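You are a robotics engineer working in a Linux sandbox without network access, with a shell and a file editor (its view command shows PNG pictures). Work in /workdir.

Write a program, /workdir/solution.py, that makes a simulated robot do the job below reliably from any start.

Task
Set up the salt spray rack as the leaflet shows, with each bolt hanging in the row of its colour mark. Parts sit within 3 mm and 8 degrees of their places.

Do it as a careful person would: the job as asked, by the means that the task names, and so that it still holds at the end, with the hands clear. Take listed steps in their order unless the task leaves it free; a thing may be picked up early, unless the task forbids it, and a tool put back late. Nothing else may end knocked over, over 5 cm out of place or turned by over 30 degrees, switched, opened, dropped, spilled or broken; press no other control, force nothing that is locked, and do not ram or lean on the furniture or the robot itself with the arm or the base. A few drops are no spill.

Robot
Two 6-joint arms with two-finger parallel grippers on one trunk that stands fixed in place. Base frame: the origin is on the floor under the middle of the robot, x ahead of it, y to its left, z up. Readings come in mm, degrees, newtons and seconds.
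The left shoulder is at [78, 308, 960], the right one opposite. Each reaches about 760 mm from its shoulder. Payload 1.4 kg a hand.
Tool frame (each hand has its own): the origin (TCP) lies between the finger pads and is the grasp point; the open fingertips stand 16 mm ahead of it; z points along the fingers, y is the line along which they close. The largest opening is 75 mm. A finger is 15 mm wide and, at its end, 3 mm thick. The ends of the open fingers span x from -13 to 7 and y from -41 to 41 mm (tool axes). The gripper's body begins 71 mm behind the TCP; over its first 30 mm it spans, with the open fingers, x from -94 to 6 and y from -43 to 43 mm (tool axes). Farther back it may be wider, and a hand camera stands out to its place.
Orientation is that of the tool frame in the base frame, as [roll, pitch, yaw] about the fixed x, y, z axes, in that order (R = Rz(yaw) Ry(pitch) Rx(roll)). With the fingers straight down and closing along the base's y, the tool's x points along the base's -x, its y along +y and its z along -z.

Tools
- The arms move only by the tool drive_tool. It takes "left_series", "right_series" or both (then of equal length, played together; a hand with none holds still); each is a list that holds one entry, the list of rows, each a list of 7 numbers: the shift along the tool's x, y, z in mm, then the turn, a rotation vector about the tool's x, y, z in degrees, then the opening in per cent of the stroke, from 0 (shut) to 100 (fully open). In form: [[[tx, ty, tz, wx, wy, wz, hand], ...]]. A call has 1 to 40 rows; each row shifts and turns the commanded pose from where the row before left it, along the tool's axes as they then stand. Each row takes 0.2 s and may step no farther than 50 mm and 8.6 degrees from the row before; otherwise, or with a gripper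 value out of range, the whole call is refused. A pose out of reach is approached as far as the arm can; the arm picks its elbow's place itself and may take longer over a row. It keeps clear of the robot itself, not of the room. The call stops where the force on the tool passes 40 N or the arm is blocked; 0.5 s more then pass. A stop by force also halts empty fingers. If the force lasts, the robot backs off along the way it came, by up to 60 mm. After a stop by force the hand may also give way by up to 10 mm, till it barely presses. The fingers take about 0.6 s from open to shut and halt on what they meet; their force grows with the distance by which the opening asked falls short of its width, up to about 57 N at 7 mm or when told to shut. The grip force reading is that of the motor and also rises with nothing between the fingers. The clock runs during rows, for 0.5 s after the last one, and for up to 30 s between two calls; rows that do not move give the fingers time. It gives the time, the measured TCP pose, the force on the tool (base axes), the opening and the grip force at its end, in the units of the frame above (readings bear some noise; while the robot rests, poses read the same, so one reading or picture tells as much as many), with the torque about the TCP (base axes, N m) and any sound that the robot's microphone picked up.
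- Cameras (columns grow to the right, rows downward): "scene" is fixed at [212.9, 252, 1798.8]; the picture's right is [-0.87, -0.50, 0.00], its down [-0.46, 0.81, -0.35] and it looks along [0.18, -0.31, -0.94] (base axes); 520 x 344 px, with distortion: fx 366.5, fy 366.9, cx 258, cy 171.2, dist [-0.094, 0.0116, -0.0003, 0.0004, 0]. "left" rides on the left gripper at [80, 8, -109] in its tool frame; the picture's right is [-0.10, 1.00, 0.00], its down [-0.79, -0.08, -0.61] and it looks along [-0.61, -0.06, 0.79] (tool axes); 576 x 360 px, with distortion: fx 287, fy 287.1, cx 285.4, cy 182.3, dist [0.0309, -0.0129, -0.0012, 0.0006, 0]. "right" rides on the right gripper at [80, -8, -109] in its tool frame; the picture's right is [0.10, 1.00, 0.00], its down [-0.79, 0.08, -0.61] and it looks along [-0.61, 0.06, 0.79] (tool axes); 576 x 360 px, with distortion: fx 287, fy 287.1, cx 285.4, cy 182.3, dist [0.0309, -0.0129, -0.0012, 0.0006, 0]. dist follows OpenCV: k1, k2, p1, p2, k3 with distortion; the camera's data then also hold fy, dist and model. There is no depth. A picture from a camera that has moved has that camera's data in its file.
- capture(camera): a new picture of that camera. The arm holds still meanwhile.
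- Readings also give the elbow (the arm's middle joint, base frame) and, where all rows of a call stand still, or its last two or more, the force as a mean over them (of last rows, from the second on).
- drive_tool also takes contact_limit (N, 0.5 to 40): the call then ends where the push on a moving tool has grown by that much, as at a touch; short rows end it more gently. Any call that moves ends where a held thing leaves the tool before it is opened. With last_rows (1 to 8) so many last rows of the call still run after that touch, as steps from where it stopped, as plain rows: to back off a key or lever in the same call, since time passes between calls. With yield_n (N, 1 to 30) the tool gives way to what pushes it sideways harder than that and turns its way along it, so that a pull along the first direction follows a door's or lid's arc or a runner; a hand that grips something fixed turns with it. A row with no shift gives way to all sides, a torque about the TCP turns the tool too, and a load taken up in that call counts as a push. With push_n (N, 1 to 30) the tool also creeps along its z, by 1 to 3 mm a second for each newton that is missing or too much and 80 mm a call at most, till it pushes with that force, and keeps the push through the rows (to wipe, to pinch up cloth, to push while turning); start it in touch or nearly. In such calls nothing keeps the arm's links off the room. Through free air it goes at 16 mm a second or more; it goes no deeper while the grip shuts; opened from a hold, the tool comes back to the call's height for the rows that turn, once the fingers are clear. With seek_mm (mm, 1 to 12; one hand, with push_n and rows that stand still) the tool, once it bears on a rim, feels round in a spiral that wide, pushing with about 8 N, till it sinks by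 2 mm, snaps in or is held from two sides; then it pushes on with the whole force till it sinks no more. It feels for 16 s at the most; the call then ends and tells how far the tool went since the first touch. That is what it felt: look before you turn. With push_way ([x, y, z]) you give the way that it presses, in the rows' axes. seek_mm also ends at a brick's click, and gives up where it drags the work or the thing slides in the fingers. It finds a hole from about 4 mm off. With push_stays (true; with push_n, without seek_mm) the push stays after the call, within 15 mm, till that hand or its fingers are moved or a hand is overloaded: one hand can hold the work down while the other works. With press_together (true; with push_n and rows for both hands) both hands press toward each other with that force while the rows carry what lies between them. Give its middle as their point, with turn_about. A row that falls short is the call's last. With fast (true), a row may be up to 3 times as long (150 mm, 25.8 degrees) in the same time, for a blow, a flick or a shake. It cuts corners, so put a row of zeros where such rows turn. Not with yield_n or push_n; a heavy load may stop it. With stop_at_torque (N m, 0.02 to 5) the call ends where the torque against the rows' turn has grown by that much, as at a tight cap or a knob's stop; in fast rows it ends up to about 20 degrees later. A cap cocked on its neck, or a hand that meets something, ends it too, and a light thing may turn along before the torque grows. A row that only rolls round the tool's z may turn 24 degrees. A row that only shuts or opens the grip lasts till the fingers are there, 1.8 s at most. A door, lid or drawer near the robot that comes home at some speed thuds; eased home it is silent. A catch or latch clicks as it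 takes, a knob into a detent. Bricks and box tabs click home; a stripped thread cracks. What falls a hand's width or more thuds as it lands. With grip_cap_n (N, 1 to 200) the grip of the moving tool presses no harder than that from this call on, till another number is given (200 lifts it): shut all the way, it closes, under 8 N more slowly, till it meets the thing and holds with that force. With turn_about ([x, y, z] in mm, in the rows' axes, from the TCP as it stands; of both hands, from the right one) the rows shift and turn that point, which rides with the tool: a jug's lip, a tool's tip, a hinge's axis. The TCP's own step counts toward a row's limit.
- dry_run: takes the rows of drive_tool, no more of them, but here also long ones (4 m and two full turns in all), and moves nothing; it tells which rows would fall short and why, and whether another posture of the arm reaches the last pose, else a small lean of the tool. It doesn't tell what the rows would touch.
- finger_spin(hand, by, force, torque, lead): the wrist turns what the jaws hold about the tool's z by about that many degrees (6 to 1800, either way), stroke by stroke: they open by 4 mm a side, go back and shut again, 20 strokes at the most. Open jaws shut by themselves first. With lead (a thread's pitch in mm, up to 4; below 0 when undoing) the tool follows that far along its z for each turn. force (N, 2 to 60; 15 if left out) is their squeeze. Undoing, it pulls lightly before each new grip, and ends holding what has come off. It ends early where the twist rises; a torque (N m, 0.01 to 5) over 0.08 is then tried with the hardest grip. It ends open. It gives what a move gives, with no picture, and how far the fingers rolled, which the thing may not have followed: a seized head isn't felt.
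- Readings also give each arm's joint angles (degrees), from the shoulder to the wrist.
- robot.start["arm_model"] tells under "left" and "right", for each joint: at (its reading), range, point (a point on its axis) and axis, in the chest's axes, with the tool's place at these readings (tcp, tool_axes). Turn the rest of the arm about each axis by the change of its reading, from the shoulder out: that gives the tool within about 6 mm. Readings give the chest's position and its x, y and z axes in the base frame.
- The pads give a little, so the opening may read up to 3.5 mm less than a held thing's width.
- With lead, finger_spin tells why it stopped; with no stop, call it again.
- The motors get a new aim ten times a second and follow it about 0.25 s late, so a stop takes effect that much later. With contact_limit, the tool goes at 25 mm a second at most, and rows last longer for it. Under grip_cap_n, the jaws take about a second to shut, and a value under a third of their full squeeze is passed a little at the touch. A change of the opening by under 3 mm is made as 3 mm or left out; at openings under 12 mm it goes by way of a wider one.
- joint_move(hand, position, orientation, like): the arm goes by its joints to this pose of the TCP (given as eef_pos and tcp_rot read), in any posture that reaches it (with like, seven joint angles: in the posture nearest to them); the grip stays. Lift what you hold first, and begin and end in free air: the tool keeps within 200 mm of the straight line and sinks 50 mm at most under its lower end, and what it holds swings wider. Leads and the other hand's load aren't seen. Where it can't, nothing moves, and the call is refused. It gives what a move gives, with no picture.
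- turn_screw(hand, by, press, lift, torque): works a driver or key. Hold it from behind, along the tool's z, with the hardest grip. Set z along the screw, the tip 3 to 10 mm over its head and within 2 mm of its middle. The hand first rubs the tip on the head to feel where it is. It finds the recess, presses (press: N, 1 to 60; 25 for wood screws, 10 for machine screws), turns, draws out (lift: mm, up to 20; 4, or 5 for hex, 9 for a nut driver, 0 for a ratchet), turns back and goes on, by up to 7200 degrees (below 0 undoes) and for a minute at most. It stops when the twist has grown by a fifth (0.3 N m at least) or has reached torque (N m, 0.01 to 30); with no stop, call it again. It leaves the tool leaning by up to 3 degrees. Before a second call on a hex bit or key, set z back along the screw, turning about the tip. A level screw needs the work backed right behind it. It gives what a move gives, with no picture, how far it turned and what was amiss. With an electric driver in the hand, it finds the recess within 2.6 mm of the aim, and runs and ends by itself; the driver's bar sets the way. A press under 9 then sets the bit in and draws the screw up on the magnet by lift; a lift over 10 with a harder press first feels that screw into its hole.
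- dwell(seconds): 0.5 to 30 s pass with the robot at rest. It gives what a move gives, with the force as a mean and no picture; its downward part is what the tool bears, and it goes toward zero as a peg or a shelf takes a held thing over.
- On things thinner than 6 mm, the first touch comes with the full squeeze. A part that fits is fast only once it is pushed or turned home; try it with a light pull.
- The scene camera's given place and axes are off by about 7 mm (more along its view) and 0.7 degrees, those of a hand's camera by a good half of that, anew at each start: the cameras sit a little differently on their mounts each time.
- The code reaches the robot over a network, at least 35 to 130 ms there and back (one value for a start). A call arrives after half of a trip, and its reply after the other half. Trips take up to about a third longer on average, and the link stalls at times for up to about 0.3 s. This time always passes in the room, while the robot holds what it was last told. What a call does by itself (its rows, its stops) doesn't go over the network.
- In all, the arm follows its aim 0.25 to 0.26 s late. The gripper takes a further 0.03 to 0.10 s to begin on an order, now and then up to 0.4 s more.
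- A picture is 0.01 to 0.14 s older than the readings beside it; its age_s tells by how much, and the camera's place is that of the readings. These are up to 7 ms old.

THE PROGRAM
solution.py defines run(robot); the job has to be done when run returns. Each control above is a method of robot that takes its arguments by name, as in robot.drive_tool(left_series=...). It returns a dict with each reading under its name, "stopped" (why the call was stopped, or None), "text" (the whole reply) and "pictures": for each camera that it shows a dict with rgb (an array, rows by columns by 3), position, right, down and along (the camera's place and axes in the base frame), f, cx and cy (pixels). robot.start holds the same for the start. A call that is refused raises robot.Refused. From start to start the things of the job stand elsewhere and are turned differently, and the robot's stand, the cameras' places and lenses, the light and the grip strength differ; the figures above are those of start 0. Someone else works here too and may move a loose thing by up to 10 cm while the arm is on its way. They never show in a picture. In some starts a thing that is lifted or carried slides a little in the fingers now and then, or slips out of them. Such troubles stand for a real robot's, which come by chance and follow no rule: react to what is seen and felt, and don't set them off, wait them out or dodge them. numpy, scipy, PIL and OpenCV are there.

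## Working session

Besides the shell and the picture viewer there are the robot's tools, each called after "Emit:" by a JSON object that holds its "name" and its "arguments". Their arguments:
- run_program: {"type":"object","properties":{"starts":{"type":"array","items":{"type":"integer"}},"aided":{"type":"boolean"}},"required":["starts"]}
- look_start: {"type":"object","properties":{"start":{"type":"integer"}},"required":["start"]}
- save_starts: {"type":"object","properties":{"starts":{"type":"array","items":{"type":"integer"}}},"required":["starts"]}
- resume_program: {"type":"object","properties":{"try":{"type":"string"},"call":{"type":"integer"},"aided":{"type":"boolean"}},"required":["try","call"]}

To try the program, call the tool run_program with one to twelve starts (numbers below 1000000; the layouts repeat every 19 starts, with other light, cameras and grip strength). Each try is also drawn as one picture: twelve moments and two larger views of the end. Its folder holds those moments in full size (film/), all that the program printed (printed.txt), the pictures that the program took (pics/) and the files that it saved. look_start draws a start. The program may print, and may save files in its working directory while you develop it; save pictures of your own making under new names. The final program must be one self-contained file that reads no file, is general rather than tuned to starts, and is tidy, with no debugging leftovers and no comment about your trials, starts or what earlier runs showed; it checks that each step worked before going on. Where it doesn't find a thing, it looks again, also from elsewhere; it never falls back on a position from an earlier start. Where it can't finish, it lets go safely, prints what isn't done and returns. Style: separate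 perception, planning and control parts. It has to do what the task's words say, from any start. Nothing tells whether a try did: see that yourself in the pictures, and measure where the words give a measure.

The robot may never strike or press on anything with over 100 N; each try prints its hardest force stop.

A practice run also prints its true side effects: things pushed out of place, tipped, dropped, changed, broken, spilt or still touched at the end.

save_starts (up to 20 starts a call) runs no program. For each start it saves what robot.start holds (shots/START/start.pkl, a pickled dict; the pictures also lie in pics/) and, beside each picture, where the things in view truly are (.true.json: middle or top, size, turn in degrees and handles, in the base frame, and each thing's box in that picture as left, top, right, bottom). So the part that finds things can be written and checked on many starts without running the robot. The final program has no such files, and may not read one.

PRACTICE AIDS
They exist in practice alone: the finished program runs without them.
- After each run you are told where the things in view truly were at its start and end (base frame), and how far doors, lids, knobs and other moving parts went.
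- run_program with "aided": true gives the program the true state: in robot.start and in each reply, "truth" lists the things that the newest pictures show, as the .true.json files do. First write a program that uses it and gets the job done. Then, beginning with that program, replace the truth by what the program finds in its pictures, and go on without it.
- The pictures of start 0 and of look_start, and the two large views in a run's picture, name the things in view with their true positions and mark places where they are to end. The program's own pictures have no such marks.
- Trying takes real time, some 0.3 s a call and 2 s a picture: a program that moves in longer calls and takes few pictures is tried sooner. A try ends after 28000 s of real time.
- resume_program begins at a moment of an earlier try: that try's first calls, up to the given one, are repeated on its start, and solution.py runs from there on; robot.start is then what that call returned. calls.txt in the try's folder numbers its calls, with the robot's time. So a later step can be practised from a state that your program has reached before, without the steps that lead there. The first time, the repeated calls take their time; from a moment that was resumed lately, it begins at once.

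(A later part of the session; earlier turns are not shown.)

```bash
cd /workdir; grep -nE "STEP|found|lost|Trouble|While|hop|abandon|placed" runs/029_start160/log.txt | awk '/STEP a zinc/{p=1} p||/found bolt/' | cut -c1-150 | head -120
```

```text
42:  found bolt black [ 308.79 -492.26  776.  ] [ 0. -0.  1.]
43:  found bolt yellow [ 378.73 -498.3   776.  ] [-0. -0.  1.]
44:  found bolt yellow [ 224.5  -254.86  776.  ] [-0. -0.  1.]
45:  found bolt zinc [ 251.89 -329.91  776.  ] [0. 0. 1.]
46:  found bolt black [ 577.6  -393.27  776.  ] [ 0. -0.  1.]
47:  found bolt zinc [ 498.66 -180.06  788.  ] [0. 0. 1.]
419:STEP a zinc bolt (34, 92.0, 781.7) try 1
420:  hop 4.2 take 3.0 direct 4.2 arm -1 width 24.0 at 55.0 tilt 19 skew 0 goal
421:  hop 2.0 take 1.0 direct 2.0 arm -1 width 24.0 at 55.0 tilt 24 skew 0 goal
432:Trouble with a zinc bolt: FORCED DROP at row 5 of 12, [480. -89. 900.]
433:    abandon True 0.0970921930115158 0 [480.01 -88.65 900.11]
434:STEP a zinc bolt (34, 92.0, 781.7) try 2
456:  found bolt zinc [ 486.68 -137.26  788.  ] [ 0. -0.  1.]
457:STEP a zinc bolt (34, 92.0, 781.7) try 3
458:  hop 6.1 take 5.1 direct 6.1 arm -1 width 24.0 at 55.0 tilt 24 skew 0 goal
459:  hop 4.4 take 2.9 direct 4.4 arm -1 width 24.0 at 55.0 tilt 35 skew 0 goal
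480:    placed [0.5  0.65]
481:STEP a zinc bolt (-34, 92.0, 781.7) try 1
482:  hop 1.8 take 0.9 direct 1.8 arm -1 width 24.0 at 55.0 tilt 9 skew 0 goal
493:Trouble with a zinc bolt: FORCED DROP at row 10 of 17, [ 370. -109.  931.]
494:    abandon True 0.05865755536583309 0 [ 370.02 -109.35  931.02]
495:STEP a zinc bolt (-34, 92.0, 781.7) try 2
527:STEP a zinc bolt (-34, 92.0, 781.7) try 3
583:STEP a nut (-35.0, -74.0, 768.0) try 4
613:STEP a nut (-35.0, -74.0, 768.0) try 5
648:STEP a nut (-35.0, -74.0, 768.0) try 6
649:  hop 17.4 take 9.8 direct 17.4 arm -1 width 26.8 at 7.0 tilt 1 skew 0 goal
668:    placed [0.52 0.89]
669:STEP a zinc bolt (-34, 92.0, 781.7) try 4
725:STEP a zinc bolt (-34, 92.0, 781.7) try 5
757:STEP a zinc bolt (-34, 92.0, 781.7) try 6
787:STEP a zinc bolt (-34, 92.0, 781.7) try 7
843:STEP a zinc bolt (-34, 92.0, 781.7) try 8
875:STEP a zinc bolt (-34, 92.0, 781.7) try 9
914:STEP a zinc bolt (-34, 92.0, 781.7) try 10
970:  found bolt zinc [ 366.11 -115.91  792.71] [ 0.03 -0.32 -0.95]
971:STEP a zinc bolt (-34, 92.0, 781.7) try 11
972:Trouble with a zinc bolt: there is no way to grip a zinc bolt
973:STEP a zinc bolt (-34, 92.0, 781.7) try 12
984:STEP a zinc bolt (-34, 92.0, 781.7) try 13
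985:  hop 103.4 take 51.0 direct 1001.9 arm -1 width 26.8 at 55.0 tilt 7 skew 0 (array([ 243., -612.,  767.]), array([ 0.97, -0.  , -0.26]))
988:Trouble with a zinc bolt: the bolt is not where it was
989:STEP a zinc bolt (-34, 92.0, 781.7) try 14
1026:STEP a zinc bolt (-34, 92.0, 781.7) try 15
1080:STEP a zinc bolt (-34, 92.0, 781.7) try 16
1113:STEP a zinc bolt (-34, 92.0, 781.7) try 17
1143:STEP a zinc bolt (-34, 92.0, 781.7) try 18
1199:STEP a nut (-35.0, -74.0, 768.0) try 7
1230:STEP a nut (-35.0, -74.0, 768.0) try 8
1239:  audit lost bolt [ 576.81 -393.05  776.18]
1241:  found bolt zinc [ 576.87 -392.78  776.26] [ 0.03 -0.    1.  ]
1266:STEP a nut (-35.0, -74.0, 768.0) try 9
1302:STEP a nut (-35.0, -74.0, 768.0) try 10
1358:STEP a zinc bolt (-34, 92.0, 781.7) try 19
1393:STEP a zinc bolt (-34, 92.0, 781.7) try 20
1423:STEP a zinc bolt (-34, 92.0, 781.7) try 21
1424:  hop 7.7 take 4.2 direct 7.7 arm -1 width 27.7 at 55.0 tilt 24 skew 0 goal
1450:    placed [0.36 1.1 ]
1451:STEP a yellow bolt (34, 47.0, 781.7) try 1
1452:  hop 2.2 take 0.9 direct 2.2 arm -1 width 24.0 at 55.0 tilt 20 skew 0 goal
1453:  hop 5.1 take 3.7 direct 5.1 arm -1 width 24.0 at 55.0 tilt 20 skew 0 goal
1457:Trouble with a yellow bolt: the bolt is not where it was
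1458:STEP a yellow bolt (34, 47.0, 781.7) try 2
1491:  found bolt yellow [ 415.19 -516.02  750.89] [ 0.93 -0.37  0.09]
1492:  found bolt black [ 357.78 -507.89  750.89] [0.61 0.79 0.09]
1493:STEP a yellow bolt (34, 47.0, 781.7) try 3
1494:  hop 6.1 take 4.8 direct 6.1 arm -1 width 24.0 at 55.0 tilt 21 skew 0 goal
1495:  hop 55.8 take 7.7 direct 1003.4 arm -1 width 27.7 at 55.0 tilt 15 skew 0 (array([ 283., -597.,  748.]), array([-0.7 , -0.7 ,  0.09]))
1523:    placed [0.27 2.16]
1524:STEP a yellow bolt (-34, 47.0, 781.7) try 1
1525:  hop 46.0 take 6.7 direct 1001.7 arm -1 width 27.7 at 55.0 tilt 5 skew 0 (array([ 283., -597.,  748.]), array([-0.7 , -0.7 ,  0.09]))
1542:    placed [3.12 1.27]
1543:STEP a yellow bolt (-34, 47.0, 781.7) try 2
1544:  hop 11.4 take 6.3 direct 11.4 arm -1 width 27.7 at 55.0 tilt 31 skew 0 goal
1568:    placed [0.48 1.96]
1569:STEP a black bolt (34, 2.0, 781.7) try 1
1570:  hop 1.8 take 0.9 direct 1.8 arm -1 width 24.0 at 55.0 tilt 15 skew 0 goal
1571:  hop 24.8 take 16.7 direct 24.8 arm -1 width 27.7 at 55.0 tilt 15 skew 0 goal
1700:Trouble with a black bolt: the bolt does not go into its place
1744:While setting the bolt aside: the bolt does not show where it was set down
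1745:STEP a black bolt (34, 2.0, 781.7) try 2
1781:STEP a black bolt (34, 2.0, 781.7) try 3
1806:  found bolt black [ 505.38 -331.08  788.17] [-0.23  0.01  0.97]
1807:STEP a black bolt (34, 2.0, 781.7) try 4
1808:  hop 35.2 take 22.4 direct 35.2 arm -1 width 26.8 at 55.0 tilt 21 skew 0 goal
1809:  hop 2.6 take 1.3 direct 2.6 arm -1 width 24.0 at 55.0 tilt 38 skew 0 goal
1831:    placed [0.27 0.62]
1832:STEP a black bolt (-34, 2.0, 781.7) try 1
1833:  hop 43.9 take 17.7 direct 57.2 arm -1 width 26.8 at 55.0 tilt 34 skew 0 (array([ 418., -397.,  752.]), array([0., 0., 1.]))
1844:Trouble with a black bolt: the hand does not fit where the bolt is to go
1857:    placed [1.28 2.53]
1858:STEP a black bolt (-34, 2.0, 781.7) try 2
1859:  hop 2.1 take 1.2 direct 2.1 arm -1 width 24.0 at 55.0 tilt 14 skew 0 goal
1880:    placed [0.89 1.38]
1881:STEP the collector tube (28.0, -98.0, 757.0) try 1
1882:  hop 1.0 take 0.5 direct 1.0 arm -1 width 32 at 67.0 tilt 15 skew 0 goal
1894:Trouble with the collector tube: FORCED DROP at row 12 of 16, [ 428. -169.  878.]
1895:    abandon True 0.1566115177274806 0 [ 428.03 -169.39  877.58]
1896:STEP the collector tube (28.0, -98.0, 757.0) try 2
1923:  found tube None [ 412.92 -247.46  791.89] [-0.   -0.83  0.55]
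1924:STEP the collector tube (28.0, -98.0, 757.0) try 3
1925:  hop 3.3 take 2.5 direct 3.3 arm -1 width 32 at 68.0 tilt 29 skew 0 goal
1952:    placed [1.13 0.52]
1953:STEP the funnel (28.0, -98.0, 830.5) try 1
1954:  hop 0.8 take 0.4 direct 0.8 arm -1 width 56 at 43.0 tilt 20 skew 0 goal
1973:    placed [1.65 0.52]
```

```bash
cd /workdir; ls; wc -l src/*.py; cat dev/build.sh dev/final.sh; cat dev/cfg.py
```

```text
__pycache__
dev
old
pics
runs
shots
solution.py
src
start0
v
   245 src/a_geometry.py
   143 src/b_hand.py
   184 src/b_models.py
   182 src/c_vision.py
   218 src/d_world.py
   299 src/e_detect.py
   175 src/e_scene.py
    76 src/f_plan.py
   232 src/f_task.py
   123 src/g_arm.py
   301 src/h_worker.py
   206 src/i_job.py
  2384 total
#!/bin/bash
cd /workdir; cat src/*.py dev/debug.py "$@" > solution.py; python -m py_compile solution.py
#!/bin/bash
# builds the program without the debugging lines
cd /workdir; cat src/*.py | grep -v '# DEBUG' > solution.py; python -m py_compile solution.py; python -m pyflakes solution.py 2>/dev/null; wc -l solution.py
DROP.update(chance=dict(nut=.4, post=.25, deck=.3, bolt=.3, tube=.6, funnel=.6), most=6, late=.6)
```

```bash
cd /workdir; cat src/e_scene.py
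```

```text
# ======================================================================================
# Perception: what is known of the work place
# ======================================================================================

FLOOR = Body(None, Pose())


class Site:
    """A place for a part on a carrier body.

    depth: how far the part goes in; slide: how far above its seat it may be let go;
    lands: the pose in which it comes to rest, if it is let go leaning."""

    def __init__(self, carrier, local, depth=0., slide=0., lands=None):
        self.carrier, self.local, self.depth, self.slide, self.lands = carrier, local, depth, slide, lands

    @property
    def pose(self):
        return self.carrier.pose @ self.local

    def error(self, part):
        """How far the part is from sitting here, in mm and in degrees."""
        poses = part.pose @ part.kind.alike
        turns = norm(turn_of(poses.R @ self.pose.R.T)) if part.kind.period else angle(poses.axis, self.pose.axis)
        return vec(norm(part.middle - self.pose(part.kind.middle)), turns.min())

    def is_blocked(self, kind, body):
        """Whether a body lies in, over or under the place that a part of this kind takes up here."""
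        return Relief([body]).gap(self.pose(kind.skin) * [1, 1, 0]).min() < 0


class World:
    """The fixtures and all parts that are not in a hand.

    lost: parts that did not show where they were thought to be; hints: places to search first;
    demand: how sure a find has to be, which eases as searches fail; openness: how sure the tube's open end is known."""

    def __init__(self, board):
        self.board = board
        self.fixtures = [Body(shape(), board) for shape in (table_shape, board_shape, base_shape)]
        _, self.block, self.base = self.fixtures
        self.platform = Body(PLATFORM, Pose())
        self.leaflet = self.cloth = None
        self.lost, self.hints, self.demand, self.openness = [], [], 1., 0.
        self.parts = [Part(POST, board @ Pose(None, (x, y, BOARD_Z + 2))) for x, y in POST_SEATS]
        self.parts.append(Part(DECK, board @ Pose(None, DECK_SEAT)))

    @property
    def busy(self):
        """Leaflet, the robot's platform and cloth; till the leaflet is found, the whole strip in which it may stand counts."""
        leaflet = self.leaflet or Body(leaflet_shape(390), self.board @ Pose(None, (LEAFLET_X - 15, 0, 0)))
        return [leaflet, self.platform] + ([self.cloth] if self.cloth else [])

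    def landmarks(self):
        """What a hand's camera finds its place by."""
        return self.fixtures + [part for part in self.parts if part.kind is DECK or part.snug]

    def others(self, *without):
        return self.busy + [part for part in self.parts if part not in without]

    def relief(self, *without):
        return Relief(self.fixtures + self.others(*without) + self.lost)

    def refit(self, body, views, shift=(1.5, 1.5, .5), turn=(1, 1, 6), screens=(), least=.34, sight=15):
        """Fits a body anew: True if it shows where it was thought to be, None if it is out of sight."""
        screens = [other for other in (*self.fixtures, *self.others(body), *screens)
                   if other.shape is not body.shape or other.pose is not body.pose]
        belief = information(shift, turn)
        fit = fit_body(body.shape, body.pose, views, belief, screens)
        if fit.visible < sight:
            return None
        if fit.traced < .5:
            fit = max([fit] + [fit_body(body.shape, start, views, belief, screens, prior=body.pose)
                               for start in scatter(body.pose, np.linalg.inv(belief), 9)[1:]],
                      key=lambda option: option.traced)
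        if isinstance(body, Part) and abs(body.pose.axis[2]) < .7:
            echoes = [fit_body(body.shape, fit.pose.shifted(shift * fit.pose.axis), views, belief, screens)
                      for shift in body.kind.echoes]
            fit = max([fit] + [echo for echo in echoes if echo.visible >= sight],
                      key=lambda option: option.traced + .04 * (option is fit))
        print('    refit', body.kind.name if isinstance(body, Part) else 'base', round(fit.traced, 2), round(fit.visible), body.pose.twist_to(fit.pose))  # DEBUG
        if fit.traced <= least:
            return False
        body.pose = fit.pose
        if isinstance(body, Part) and body.kind is TUBE:
            self.turn_right_way(body, views)
        return True

    def turn_right_way(self, tube, views):
        """Adds what the views tell of the tube's ends, and turns its pose end over end if that speaks against it."""
        screens, reverse = self.fixtures + self.others(tube), tube.pose @ Pose(rot([180, 0, 0]), TUBE.length * UP)
        self.openness += sum(looks_open(view, tube.pose, screens) - looks_open(view, reverse, screens) for view in views)
        print('    openness', round(self.openness, 1))  # DEBUG
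        if self.openness < 0:
            tube.pose = reverse
        self.openness = min(abs(self.openness), 2.5)

    def lose(self, part):
        if part in self.parts:
            self.parts.remove(part)
        self.lost.append(part)
        self.hints.append(part.middle)
        if part.kind is TUBE:
            self.openness = 0.

    def audit(self, views, parts):
        """Checks these parts against the views that were taken near them."""
        for part in parts:
            near = [view for view in views if norm(view.pose.p - part.middle) < 420 and view.sees(part.middle)]
            if len(near) > 1 and self.refit(part, near, turn=(1, 1, 3), screens=self.lost, sight=30) is False:
                print('  audit lost', part.kind.name, part.middle)  # DEBUG
                self.lose(part)

    def missing(self):
        """The kinds of the parts whose place is not known."""
        known = [part.kind for part in self.parts]
        return [kind for kind in KINDS for _ in range(kind.count - known.count(kind))]

    def fallen_decks(self, views):
        """If the deck is lost: guesses of how it may hang between the posts or lean on something."""
        for deck in [part for part in self.lost if part.kind is DECK][-1:]:
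            near = sorted((view for view in views if view.sees(deck.middle * [1, 1, 0] + BLOCK_Z * UP)),
                          key=lambda view: norm(view.pose.p - deck.middle))
            if len(near) > 1:
                clues = [Clues(view, self.fixtures + self.parts, self.busy) for view in near[:4]]
                yield Part(DECK, guess_fallen_deck(deck.pose, clues))

    def discover(self, views, berths, thorough):
        """Searches the views for the missing parts: where they were, in the berths (parts posed where
        one may be stuck), then anywhere. Gives the places that need a closer look."""
        self.leaflet = self.leaflet or find_leaflet(views, self.board)
        self.cloth = self.cloth or find_cloth(views, self.board, self.fixtures)
        for guess in (*self.fallen_decks(views), *self.lost, *berths):
            if (guess.kind in self.missing() and all(norm(guess.middle - part.middle) > 12 for part in self.parts)
                    and self.refit(guess, views, (2, 2, 1), (2, 2, 20), least=.4, sight=50)):
                guess.studied = True
                self.adopt([guess], views)
        if not self.missing():
            return []
        ground = Relief(self.fixtures + self.busy[:1] + [part for part in self.parts if part.kind is DECK])
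        found, doubts = find_parts(views, self.missing(), self.fixtures + self.parts, self.busy, ground,
                                   self.demand, thorough)
        for part in found:
            part.pose = levelled(part, ground)
            if part.kind is TUBE:
                self.turn_right_way(part, views)
        self.adopt(found, views)
        self.demand = max(self.demand - .05 * (not found), .78)
        return doubts

    def adopt(self, found, views):
        """Takes in parts that were found; each bolt gets one of the finishes that are missing."""
        screens = self.fixtures + self.others() + found
        known = [part.finish for part in self.parts]
        open_ = [finish for finish in FINISHES for _ in range(2 - known.count(finish))]
        tones = [(part, tone(views, part, self.board, screens)) for part in found if part.kind is BOLT]
        tones = [(part, BOLT_TONES[part.finish] if seen is None else seen)
                 for part, seen in tones if seen is not None or part.finish in open_]
        finishes = sort_by_tone([seen for _, seen in tones], open_, BOLT_TONES)
        for index, finish in finishes.items():
            tones[index][0].finish = finish
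        self.parts += [part for part in found if part.kind is not BOLT] + [tones[index][0] for index in finishes]
        self.lost = [part for part in self.lost if part not in self.parts and part.kind in self.missing()]
        for part in found: print('  found', part.kind.name, part.finish, part.middle, part.pose.axis)  # DEBUG

    def read_marks(self, views):
        """The row that is marked for each finish; None unless all three marks show."""
        marks = [Body(Shape().box(MARK_X - 7, MARK_X + 7, DECK_Y + row - 15, DECK_Y + row + 15, BASE_Z - .1, BASE_Z),
                      self.board) for row in ROWS]
        tones = [tone(views, mark, self.board, self.fixtures + self.others()) for mark in marks]
        if any(seen is None for seen in tones):
            return None
        return {finish: ROWS[index] for index, finish in sort_by_tone(tones, FINISHES, MARK_TONES).items()}
```

```bash
cd /workdir; cat src/e_detect.py
```

```text
# ======================================================================================
# Perception: finding the loose things
# ======================================================================================

def in_sight(view, points, screens):
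    """Which points are in the picture and not hidden."""
    seen = view.sees(points)
    for body in screens:
        seen[seen] = ~body.hides(points[seen], view.pose.p)
    return seen


def colours_at(view, points, screens):
    """Pixel colours of the points that are in sight."""
    return view.lookup(view.rgb, view.project(points[in_sight(view, points, screens)])).astype(float)


def grid(x0, x1, y0, y1, z, cell):
    xs, ys = np.meshgrid(np.arange(x0, x1 + 1e-6, cell), np.arange(y0, y1 + 1e-6, cell), indexing='ij')
    return np.dstack([xs, ys, np.full_like(xs, z)])


def redness(rgb):
    return np.log((rgb[..., 0] + 20) / (rgb[..., 1] + 20))


def find_leaflet(views, board):
    """The leaflet as a body, found by its outline behind the board; None if it doesn't show."""
    shape, best = leaflet_shape(), (0, None)
    places = board(grid(LEAFLET_X - 28, LEAFLET_X + 28, -180, 180, 0, 4).reshape(-1, 3))
    for yaw in np.arange(-12, 13, 1.5):
        turn, rating = board.R @ rot([0, 0, yaw]), 0
        points, steps = shape.points[::2] @ turn.T, shape.tangents[::2] @ turn.T
        for view in views:
            pixels = view.project(points + places[:, None])
            normals = view.normals(points + places.mean(0), steps)[1]
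            rating = rating + ((view.contrast(view.lookup(view.tensor, pixels), normals)[0] - .15)
                               * view.lookup(view.free, pixels)).sum(1)
        best = max(best, (rating.max(), Pose(turn, places[rating.argmax()])), key=lambda option: option[0])
    if best[1] is None:
        return None
    fit = fit_body(shape, best[1], views, information((5, 5, .3), (.1, .1, 1.5)))
    return Body(shape, fit.pose) if fit.share > .3 and fit.matched > 25 else None


def find_cloth(views, board, fixtures):
    """The orange cloth as a body: the space that looks redder than the wood from every side."""
    wood = [colours_at(view, board(grid(-100, 120, -390, 390, BOARD_Z, 15).reshape(-1, 3)), fixtures) for view in views]
    level = np.median(redness(np.vstack(wood)))
    floor = board(grid(*TABLE, TABLE_Z, 6).reshape(-1, 3)).reshape(-1, int((TABLE[3] - TABLE[2]) / 6) + 1, 3)
    cells = floor + np.arange(4, 65, 6)[:, None, None, None] * UP
    seen, red = np.zeros(cells.shape[:3]), np.zeros(cells.shape[:3])
    for view in views:
        on_wood = view.cover([fixtures[1]])
        mask = (redness(view.rgb.astype(np.float32)) > level + np.where(on_wood, .22, 0)).astype(np.uint8)
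        mask = cv2.morphologyEx(mask, cv2.MORPH_CLOSE, np.ones((7, 7), np.uint8))
        pixels = view.project(cells)
        seen += view.lookup(view.free, pixels)
        red += view.lookup(view.free & (mask > 0), pixels)
    filled = np.logical_and.accumulate((seen >= 2) & (red >= .9 * seen), axis=0)
    count, labels, stats, _ = cv2.connectedComponentsWithStats(
        cv2.morphologyEx(filled[2].astype(np.uint8), cv2.MORPH_OPEN, np.ones((5, 5), np.uint8)))
    if count < 2 or stats[1:, cv2.CC_STAT_AREA].max() < 100:
        return None
    patch = cv2.dilate((labels == 1 + stats[1:, cv2.CC_STAT_AREA].argmax()).astype(np.uint8), np.ones((5, 5), np.uint8))
    points = np.vstack([cells[filled & (patch > 0)], floor[filled[0] & (patch > 0)]])
    ways = np.vstack([circle(1, z, 14) for z in (-1, .3, 1.5)])
    return Body(Shape().solid(points[np.unique((points @ ways.T).argmax(0))]), Pose())


class Clues:
    """The edges in a view that the known bodies do not explain; busy bodies carry patterns of their own."""

    BINS = 8

    def __init__(self, view, plain, busy):
        self.view = view
        points, steps = visible_edges(view, plain, busy)
        known = np.zeros(view.free.shape, np.uint8)
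        ends = np.stack([view.project(points - steps / 2), view.project(points + steps / 2)], 1)
        cv2.polylines(known, list(ends[(ends > -1e3).all((1, 2))].round().astype(np.int32)), False, 1, 4)
        normals = circle(1, 0, 2 * self.BINS)[:self.BINS].astype(np.float32)
        self.edges = np.dstack([view.contrast(view.tensor, normal)[0] * (known == 0) for normal in normals])
        self.open = view.free & view.cover(plain, -3) & ~view.cover(busy, 3)
        near = cv2.dilate(self.edges, np.ones((5, 5), np.uint8))
        chance = np.where(self.open[..., None], .3, cv2.blur(near, (41, 41)) + .2) * np.where(known, .3, 1)[..., None]
        self.score = ((near - chance) * view.free[..., None]).astype(np.float32)
        self.marked = cv2.morphologyEx(((self.edges.max(2) > .55) & self.open).astype(np.uint8), cv2.MORPH_CLOSE,
                                       cv2.getStructuringElement(cv2.MORPH_ELLIPSE, (19, 19)))

    def explain(self, body):
        cover = self.view.cover([body], 2)
        self.open &= ~cover
        self.edges[cover], self.score[cover] = 0, -.1

    def _read(self, layers, pixels, normals):
        bins = np.round(np.arctan2(normals[..., 1], normals[..., 0]) * self.BINS / np.pi).astype(int) % self.BINS
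        return layers.take(cell_index(pixels[..., 1], pixels[..., 0], layers.shape) * self.BINS + bins)

    def rate(self, points, steps, shifts):
        """How well the edge samples meet unexplained edges, for each of their shifts."""
        pixels, normals, weight = self.view.normals(points, steps)
        slopes = self.view.project(points[:, None] + np.eye(3)) - pixels[:, None]
        return weight @ self._read(self.score, pixels[:, None] + shifts @ slopes, normals[:, None])

    def rate_poses(self, points, steps, poses, blur):
        """How near the edge samples come to unexplained edges, in each of many poses."""
        near = cv2.GaussianBlur(cv2.dilate(self.edges, np.ones((2 * blur + 1,) * 2, np.uint8)), (0, 0), blur / 2)
        layers = (near - np.maximum(cv2.blur(near, (41, 41)), .1)) * self.view.free[..., None]
        batches = (poses[first:first + 4000] for first in range(0, len(poses.p), 4000))
        return np.concatenate([self._read(layers, *self.view.normals(batch(points), steps @ batch.inv().R)[:2]).sum(1)
                               for batch in batches])

    def support(self, body, screens):
        """The amount of the body's edges that lies on unexplained edges, and their whole amount."""
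        pixels, normals, weight = self.view.normals(*body.edges(self.view.pose.p, screens))
        weight = weight * self.view.lookup(self.view.free, pixels)
        return vec(weight @ self._read(self.edges, pixels, normals), weight.sum())


def likely_spots(clues, ground):
    """Places where the views agree that something stands, as (agreement, place), the clearest first."""
    heights = ground.heights[::2, ::2]
    cells = np.argwhere((heights > TABLE_Z - 1) & (heights < DECK_Z + 10))
    floor = np.column_stack([ground.CORNER + cells * 2 * ground.CELL, heights[tuple(cells.T)]])
    agreement = np.zeros(heights.shape, np.float32)
    for rise in (10, 25, 50):
        seen, marked = 1., 0.
        for clue in clues:
            pixels = clue.view.project(floor + rise * UP)
            seen = seen + clue.view.lookup(clue.open, pixels)
            marked = marked + clue.view.lookup(clue.open * clue.marked, pixels)
        agreement[tuple(cells.T)] += np.maximum(marked / seen - .35, 0)
    agreement = cv2.GaussianBlur(agreement, (0, 0), 2)
    peaks = np.argwhere((agreement > .04) & (agreement == cv2.dilate(agreement, np.ones((9, 9), np.uint8))))
    return sorted(((agreement[tuple(peak)], ground.CORNER + peak * 2 * ground.CELL) for peak in peaks),
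                  key=lambda spot: -spot[0])


def resting_places(kind, turn, spots, ground, propped):
    """Where the part's middle lies when it rests over those of the spots that bear it in this attitude.
    A propped part may lean on anything, and stand in a hollow."""
    skin = (kind.skin - kind.middle) @ turn.T
    skin = skin[skin[:, 2] < skin[:, 2].min() + (60 if kind is TUBE else 22)]
    skin = skin[::1 + len(skin) // 70]
    gaps = ground.gap(np.moveaxis(np.pad(spots, ((0, 0), (0, 1))).T[:, :, None] + skin.T[:, None], 0, -1))
    lowest = gaps.min(1)
    touching = gaps < lowest[:, None] + 2.5
    borne = propped | (touching @ (1. * (skin @ circle(1, 0, 6).T > -4))).all(1)
    places = np.column_stack([spots, -lowest])[borne & (-lowest > TABLE_Z) & (-lowest < DECK_Z + 70)]
    return np.vstack([places - sunk * UP for sunk in ((0, 5, 10) if propped else (0,))])


def guess_pose(kind, spot, clues, ground, propped):
    """The best rough pose of a part that covers a spot, with its rating."""
    offsets, best = grid(-60, 60, -60, 60, 0, 3).reshape(-1, 3)[:, :2], (0, None)
    for turn in kind.slants if propped else kind.rests:
        axis = turn[:2, 2] * kind.length * .4
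        along = np.clip(offsets @ axis / (axis @ axis + 1e-6), -1, 1)
        near = norm(offsets - along[:, None] * axis) < (50 if kind is DECK else 26 if kind is FUNNEL else 19)
        places = resting_places(kind, turn, offsets[near] + spot, ground, propped)
        if len(places) > 1:
            centre = np.median(places, 0)
            body = Body(kind.shape, Pose(turn, centre - turn @ kind.middle))
            rating = sum(2 * clue.rate(*(array[::2] for array in body.edges(clue.view.pose.p)), places - centre)
                         for clue in clues)
            if rating.max() > best[0]:
                best = (rating.max(), body.pose.shifted(places[rating.argmax()] - centre))
    return best


def guess_fallen_deck(last, clues):
    """The best rough pose of the deck at any slant near its last pose: poses are drawn, rated,
    and drawn again ever nearer to the best ones."""
    rng, shape = np.random.default_rng(), DECK.shape
    upper = np.flatnonzero((shape.points[:, 2] > 7) & (shape.tangents[:, 2] == 0))[::3]
    drawn = rng.uniform((-80, -80, TABLE_Z, -55, -55, -55), (80, 80, DECK_Z + 25, 55, 55, 55), (80000, 6))
    for blur in (5, 5, 4, 4, 3, 3, 2, 2):
        poses = Pose(rot(drawn[:, 3:]) @ last.R, drawn[:, :3] + last.p * [1, 1, 0])
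        order = np.argsort(-sum(clue.rate_poses(shape.points[upper], shape.tangents[upper], poses, blur) for clue in clues))
        drawn = (drawn[order[:100]] + rng.normal(0, .65 * blur, (30, 100, 6))).reshape(-1, 6)
    return poses[order[0]]


def looks_open(view, pose, screens):
    """How much a view speaks for (above 0) or against the tube's open end being the one that the pose's z points to.
    The rings of its scale run nearer to that end, and the rim there is brighter than the inside."""
    def levels(points):
        points = pose(points)
        red = cv2.remap(view.rgb[..., 0].astype(np.float32), view.project(points).astype(np.float32), None, cv2.INTER_LINEAR)
        return np.where(in_sight(view, points.reshape(-1, 3), screens).reshape(red.shape), red, np.nan)

    eye, vote = pose.inv()(view.pose.p), 0.
    arc = circle(16.1, 0, 48, phase=np.degrees(np.arctan2(eye[1], eye[0])))[np.arange(-4, 5)]
    profile = levels(arc + np.arange(33.5, 79.1, .5)[:, None, None] * UP).mean(1)
    dips = (profile[:-10] + profile[10:]) / 2 - profile[5:-5]
    rings = vec(*(dips[first:first + 10].max() for first in range(0, len(dips), 18)))
    if norm(eye[:2]) > 25 and np.isfinite(rings[-1]) and np.isfinite(rings[:-1]).any():
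        usual = np.nanmedian(rings[:-1])
        vote += np.clip((rings[-1] - .4 * usual - .5) / 4, -1, 1) * np.clip(usual / 5, 0, 1)
    rim, inside = np.log(levels(np.array([circle(radius, TUBE.length, 16) for radius in (14.6, 11.5)])) + 10)
    eye = eye - TUBE.length * UP
    if view.focal[0] * eye[2] / (eye @ eye) > .45 and np.isfinite(rim - inside).sum() > 7:
        vote += np.clip((np.nanpercentile(rim - inside, 60) - .25) / .15, -1, 1)
    return vote


def identify(spot, kinds, clues, ground, screens, propped):
    """The part that explains a spot best, how sure that is (1 is beyond doubt) and its merit."""
    middle = vec(*spot, 20 - ground.gap(vec(*spot, 0)))
    clues = sorted((clue for clue in clues if clue.view.sees(middle)),
                   key=lambda clue: norm(clue.view.pose.p - middle) / (clue.view.sees(middle + circle(25, 0, 6)).mean() + .1))
    best = (None, 0., 0.)
    for kind in kinds if len(clues) > 1 else ():
        rating, pose = guess_pose(kind, spot, clues[:4], ground, propped)
        if rating > 25:
            fit = fit_body(kind.shape, pose, [clue.view for clue in clues[:6]], information(5, 10), screens, (5, 4, 3, 3, 2, 2))
            part = Part(kind, fit.pose)
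            met, whole = sum(clue.support(part, screens) for clue in clues[:6])
            if fit.share * (met - .2 * whole) > best[2]:
                sure = min(fit.share / .38, met / (whole + 10) / .35, fit.matched / 85)
                best = (part, sure, fit.share * (met - .2 * whole))
    return best


def find_parts(views, wanted, plain, busy, ground, least, thorough):
    """Searches the views for a list of kinds: gives the parts that are found with a sureness of least or more, and
    the places that need a closer look. A thorough search goes over the clearest of those again, for parts at any slant."""
    def lacking():
        return [kind for kind in kinds if sum(part.kind is kind for _, part in found) < wanted.count(kind)]

    def examine(spot, choice, propped):
        part, sure, merit = identify(spot, choice, clues, ground, plain + busy + [part for _, part in found], propped)
        print('  examine', spot, propped, part and part.kind.name, round(sure, 2), round(merit), part and (part.middle, part.pose.axis))  # DEBUG
        if sure >= least:
            found.append((merit, part))
            for clue in clues:
                clue.explain(part)
        return sure

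    clues = [Clues(view, plain, busy) for view in views]
    kinds, found, doubts, tried = [kind for kind in KINDS if kind in wanted], [], [], []
    spots = likely_spots(clues, ground)
    while spots and len(tried) < 12 + len(wanted):
        agreement, spot = spots.pop(0)
        if agreement < .3 and not lacking():
            break
        if all(norm(spot - other) > 14 for other in tried):
            sure = examine(spot, kinds, False)
            if sure >= least:
                spots = likely_spots(clues, ground)
            else:
                tried.append(spot)
                doubts.append((sure + agreement, vec(*spot, 15 - ground.gap(vec(*spot, 0)))))
    doubts = [place for _, place in sorted(doubts, key=lambda doubt: -doubt[0])]
    for place in doubts[:3 * thorough]:
        examine(place[:2], [kind for kind in lacking() if kind is not DECK], True)
    found.sort(key=lambda item: -item[0])
    return [part for kind in kinds for part in [part for _, part in found if part.kind is kind][:wanted.count(kind)]], doubts


def levelled(part, ground):
    """The pose of a part, set right if it very nearly rests on level ground."""
    kind, axis = part.kind, part.pose.axis
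    tilt = kind.poises[abs(kind.poises - angle(axis, UP)).argmin()]
    levels = ground.gap(part.pose(kind.skin) * [1, 1, 0])
    if abs(tilt - angle(axis, UP)) > (9 if np.ptp(levels) < 1 else 4 * (tilt == 0)):
        return part.pose
    lying = Pose(attitude(np.degrees(np.arctan2(axis[1], axis[0])), tilt, 30))
    turn = align(axis, lying.axis) @ part.pose.R
    if tilt % 180 and kind.period:
        turns = (lying @ kind.alike).R
        turn = turns[norm(turn_of(turns @ turn.T)).argmin()]
    pose = Pose(turn, part.middle - turn @ kind.middle)
    gap = ground.gap(pose(kind.skin)).min()
    return pose.shifted(-gap * UP) if abs(gap) < 4 else part.pose


def tone(views, body, board, screens):
    """Yellowness and brightness of a body, beside those of the board's wood in the same pictures."""
    wood, tones = board(grid(-100, 120, -390, 390, BOARD_Z, 15).reshape(-1, 3)), []
    for view in views:
        middle = np.vstack(body.hulls()).mean(0)
        nearer = [other for other in screens if isinstance(other, Part) and other is not body
                  and norm(other.middle - view.pose.p) < norm(middle - view.pose.p) - 15]
        own = view.rgb[view.cover([body], -2) & view.free & ~view.cover(nearer)].astype(float)
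        reference = colours_at(view, wood, screens)
        if len(own) > 60 and len(reference) > 10:
            r, g, b = (np.log(own + 8) - np.log(np.median(reference, 0) + 8)).T
            tones.append((np.median((r + g) / 2 - b), np.median(g)))
    return np.median(tones, 0) if tones else None


def sort_by_tone(tones, finishes, typical):
    """The finish of each tone, such that each of the listed finishes is given once at the most."""
    costs = np.reshape([norm(seen - typical[finish]) ** 2 for seen in tones for finish in finishes], (len(tones), len(finishes)))
    return {index: finishes[choice] for index, choice in zip(*linear_sum_assignment(costs))}
```

```bash
cd /workdir; cat src/i_job.py
```

```text
# ======================================================================================
# The job
# ======================================================================================

class Step:
    """One part of the rack: its kind and finish, and where it belongs in the base's frame."""

    def __init__(self, name, kind, place, depth, slide=0., finish=None, rests_on=None):
        self.name, self.kind, self.place, self.depth, self.slide = name, kind, place, depth, slide
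        self.finish, self.rests_on = finish, rests_on
        self.tries = self.failures = 0
        self.passed = False

    def suits(self, part):
        return part.kind is self.kind and part.finish == self.finish

    def nominal(self, world):
        return Site(world.base, Pose(None, self.place), self.depth, self.slide)

    def part(self, world):
        """The part that sits in this step's place, if any. The first tries have to meet narrower limits."""
        limits = (3, 6.2) if self.passed or self.tries > 4 else (2.7, 4)
        return next((part for part in world.parts
                     if self.suits(part) and (self.nominal(world).error(part) < limits).all()), None)

    def site(self, world):
        """The place, tied to the part that carries it."""
        site, carrier = self.nominal(world), self.rests_on and self.rests_on.part(world)
        if carrier is None:
            return site
        seat = self.rests_on.nominal(world).pose
        spins = carrier.pose @ carrier.kind.alike
        carrier.pose = spins[norm(turn_of(spins.R @ seat.R.T)).argmin()]
        return Site(carrier, seat.inv() @ site.pose, self.depth, self.slide)


def leaflet_steps(rows):
    """The steps in the leaflet's order; rows tells the row that is marked for each finish."""
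    deck = Step('the deck', DECK, (0, DECK_Y, DECK_Z), 10)
    tube = Step('the collector tube', TUBE, (*SOCKET, BASE_Z - 11), 11)
    return [*(Step('a nut', NUT, (x, y, BASE_Z), 20, 6) for x, y in PINS),
            *(Step('a post', POST, (x, y, BASE_Z - 10), 10) for x, y in POST_HOLES), deck,
            *(Step(f'a {finish} bolt', BOLT, (x, DECK_Y + rows[finish], DECK_Z - 42.3), 50, 8, finish, deck)
              for finish in FINISHES for x in (34, -34)),
            tube, Step('the funnel', FUNNEL, (*SOCKET, 830.5), 11, rests_on=tube)]


class Job:
    """Finds the things, and brings them to their places one after the other."""

    TRIES = 24

    def __init__(self, robot, board):
        self.world = World(board)
        self.workers = [Worker(robot, name, self.world) for name in ('left', 'right')]
        self.steps = []
        self.rng = np.random.default_rng(2)

    def take_turn(self, worker):
        """Gives the work place to one arm."""
        for other in self.workers:
            if other is not worker:
                other.park()
        return worker

    def survey(self, worker, area, limit, near=330.):
        """Views of an area (x0, x1, y0, y1 in the board's frame)."""
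        targets = self.world.board(grid(*area, 0, 30).reshape(-1, 3))
        targets[:, 2] = np.clip(15 - self.world.relief().gap(targets), 775, 850)
        return self.take_turn(worker).survey(targets, limit, near)

    def berths(self):
        """Parts, posed in all the holes and seats in which one may have come to sit."""
        seats = [(kind, (*hole, BOARD_Z)) for kind in (BOLT, POST) for hole in BLOCK_HOLES]
        seats += [(POST, (*seat, BOARD_Z + 2)) for seat in POST_SEATS]
        seats += [(DECK, DECK_SEAT), (TUBE, (*TUBE_SEAT, BOARD_Z)), (FUNNEL, (*FUNNEL_SEAT, BOARD_Z))]
        return ([Part(step.kind, step.site(self.world).pose) for step in self.steps]
                + [Part(kind, self.world.board @ Pose(None, place)) for kind, place in seats])

    def digest(self, views, hints):
        """Checks the known parts against the views and looks for the missing ones; keeps so many new hints."""
        world = self.world
        roofed = any(step.kind is DECK and step.part(world) for step in self.steps)
        world.audit(views, [part for part in world.parts if not (roofed and part.kind is POST)])
        doubts = world.discover(views, self.berths(), thorough=bool(self.steps))
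        world.hints = world.hints + doubts[:hints] if world.missing() else []

    def look_around(self):
        left, right = self.workers
        for worker in self.workers:
            worker.park()
            worker.calibrate()
        views, rows = [], None
        for _ in range(3):
            views += self.survey(left, (-100, 160, -100, 380), 4) + self.survey(right, (-190, 190, -520, -40), 8)
            self.digest(views, 2)
            rows = self.world.read_marks(views)
            if rows and self.world.leaflet:
                break
        if not rows:
            raise Trouble('the colour marks do not show')
        self.steps = leaflet_steps(rows)

    def search(self):
        """Looks closely at the first hint or, if there is none, all over the table."""
        left, right = self.workers
        if self.world.hints:
            x, y, _ = self.world.board.inv()(self.world.hints.pop(0))
            self.digest(self.survey(left if y > 60 else right, (x - 105, x + 105, y - 105, y + 105), 5, 260), 0)
        else:
            self.digest(self.survey(left, (-220, 200, -40, 560), 6) + self.survey(right, (-220, 200, -580, 40), 10), 2)

    def plan(self, step, parts, loose):
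        """The next carry for a step: of a loose part that is in its place, else of one of these parts,
        else, if none can be gripped, of a loose neighbour."""
        def whim(count):
            return self.rng.uniform(0, min(4 * step.failures, 12), count)

        trackers, site = [worker.tracker for worker in self.workers], step.site(self.world)
        blockers = [part for part in loose if site.is_blocked(step.kind, part)]
        strays = [part for part in blockers if part not in parts or len(blockers) > 1]
        parts = [part for part in parts if part in blockers] or parts
        neighbours = [other for other in loose if other.kind is not DECK
                      and any(0 < norm(other.middle - part.middle) < 90 for part in parts)]
        for choice, goal in ((strays, None), (parts, site), (neighbours, None)):
            hops = [hop for hop in (plan_hop(self.world, trackers, part, goal, whim) for part in choice) if hop]
            if hops:
                return min(hops, key=lambda hop: hop.cost)
        self.world.hints += [part.middle for part in (strays + parts)[:1]]
        raise Trouble(f'there is no way to grip {step.name}')

    def work_on(self, step):
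        """One search or one carry toward getting a step done."""
        world = self.world
        placed = [other.part(world) for other in self.steps]
        loose = [part for part in world.parts if part not in placed]
        parts = [part for part in loose if step.suits(part)]
        blockers = [part for part in loose + world.lost if step.nominal(world).is_blocked(step.kind, part)]
        if any(part in world.lost for part in blockers):
            parts = []
        if world.hints or not parts and all(part in world.lost or step.suits(part) for part in blockers):
            return self.search()
        hop = self.plan(step, parts, loose)
        worker = self.take_turn(next(worker for worker in self.workers if worker.tracker is hop.tracker))
        try:
            worker.pick(hop)
            worker.put(hop.site)
        except Trouble as trouble:
            self.note_failure(step, trouble)
        worker.recover()

    def note_failure(self, step, trouble):
        print(f'Trouble with {step.name}: {trouble}')
        step.failures += 1

    def undone(self):
        for step in self.steps:
            step.passed = step.part(self.world) is not None
        return [step for step in self.steps if not step.passed]

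    def build(self):
        """Works on the first step that is not done, till all are."""
        while self.undone():
            step = self.undone()[0]
            step.tries += 1
            if step.tries > self.TRIES:
                raise Trouble(f'too many tries for {step.name}')
            print('STEP', step.name, step.place, 'try', step.tries)  # DEBUG
            if step.failures > 11: raise Trouble('debug cap')  # DEBUG
            try:
                self.work_on(step)
            except Trouble as trouble:
                self.note_failure(step, trouble)

    def run(self):
        try:
            self.look_around()
            for _ in range(3):
                self.build()
                self.digest(self.survey(self.workers[1], (-60, 60, -130, 130), 4, 240), 0)
                if not self.undone():
                    break
        except Trouble as trouble:
            print('Giving up:', trouble)
        for worker in self.workers:
            try:
                worker.park()
            except Trouble as trouble:
                print(f'The {worker.arm.name} hand is not parked: {trouble}')
        for step in self.undone():
            print('Not done:', step.name)
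        print('The rack is set up.' if self.steps and not self.undone() else 'The rack is not finished.')


def run(robot):
    """Finds the board, in the scene's picture or else in the hands' pictures, and does the job."""
    remember_truth(robot)  # DEBUG
    board = None
    for camera in ('scene', 'scene', 'right', 'left'):
        board = board or find_board(View(robot.capture(camera=camera)['pictures'][camera]))
    if board is None:
        print('The rack is not begun: its board does not show.')
    else:
        Job(robot, board).run()
```

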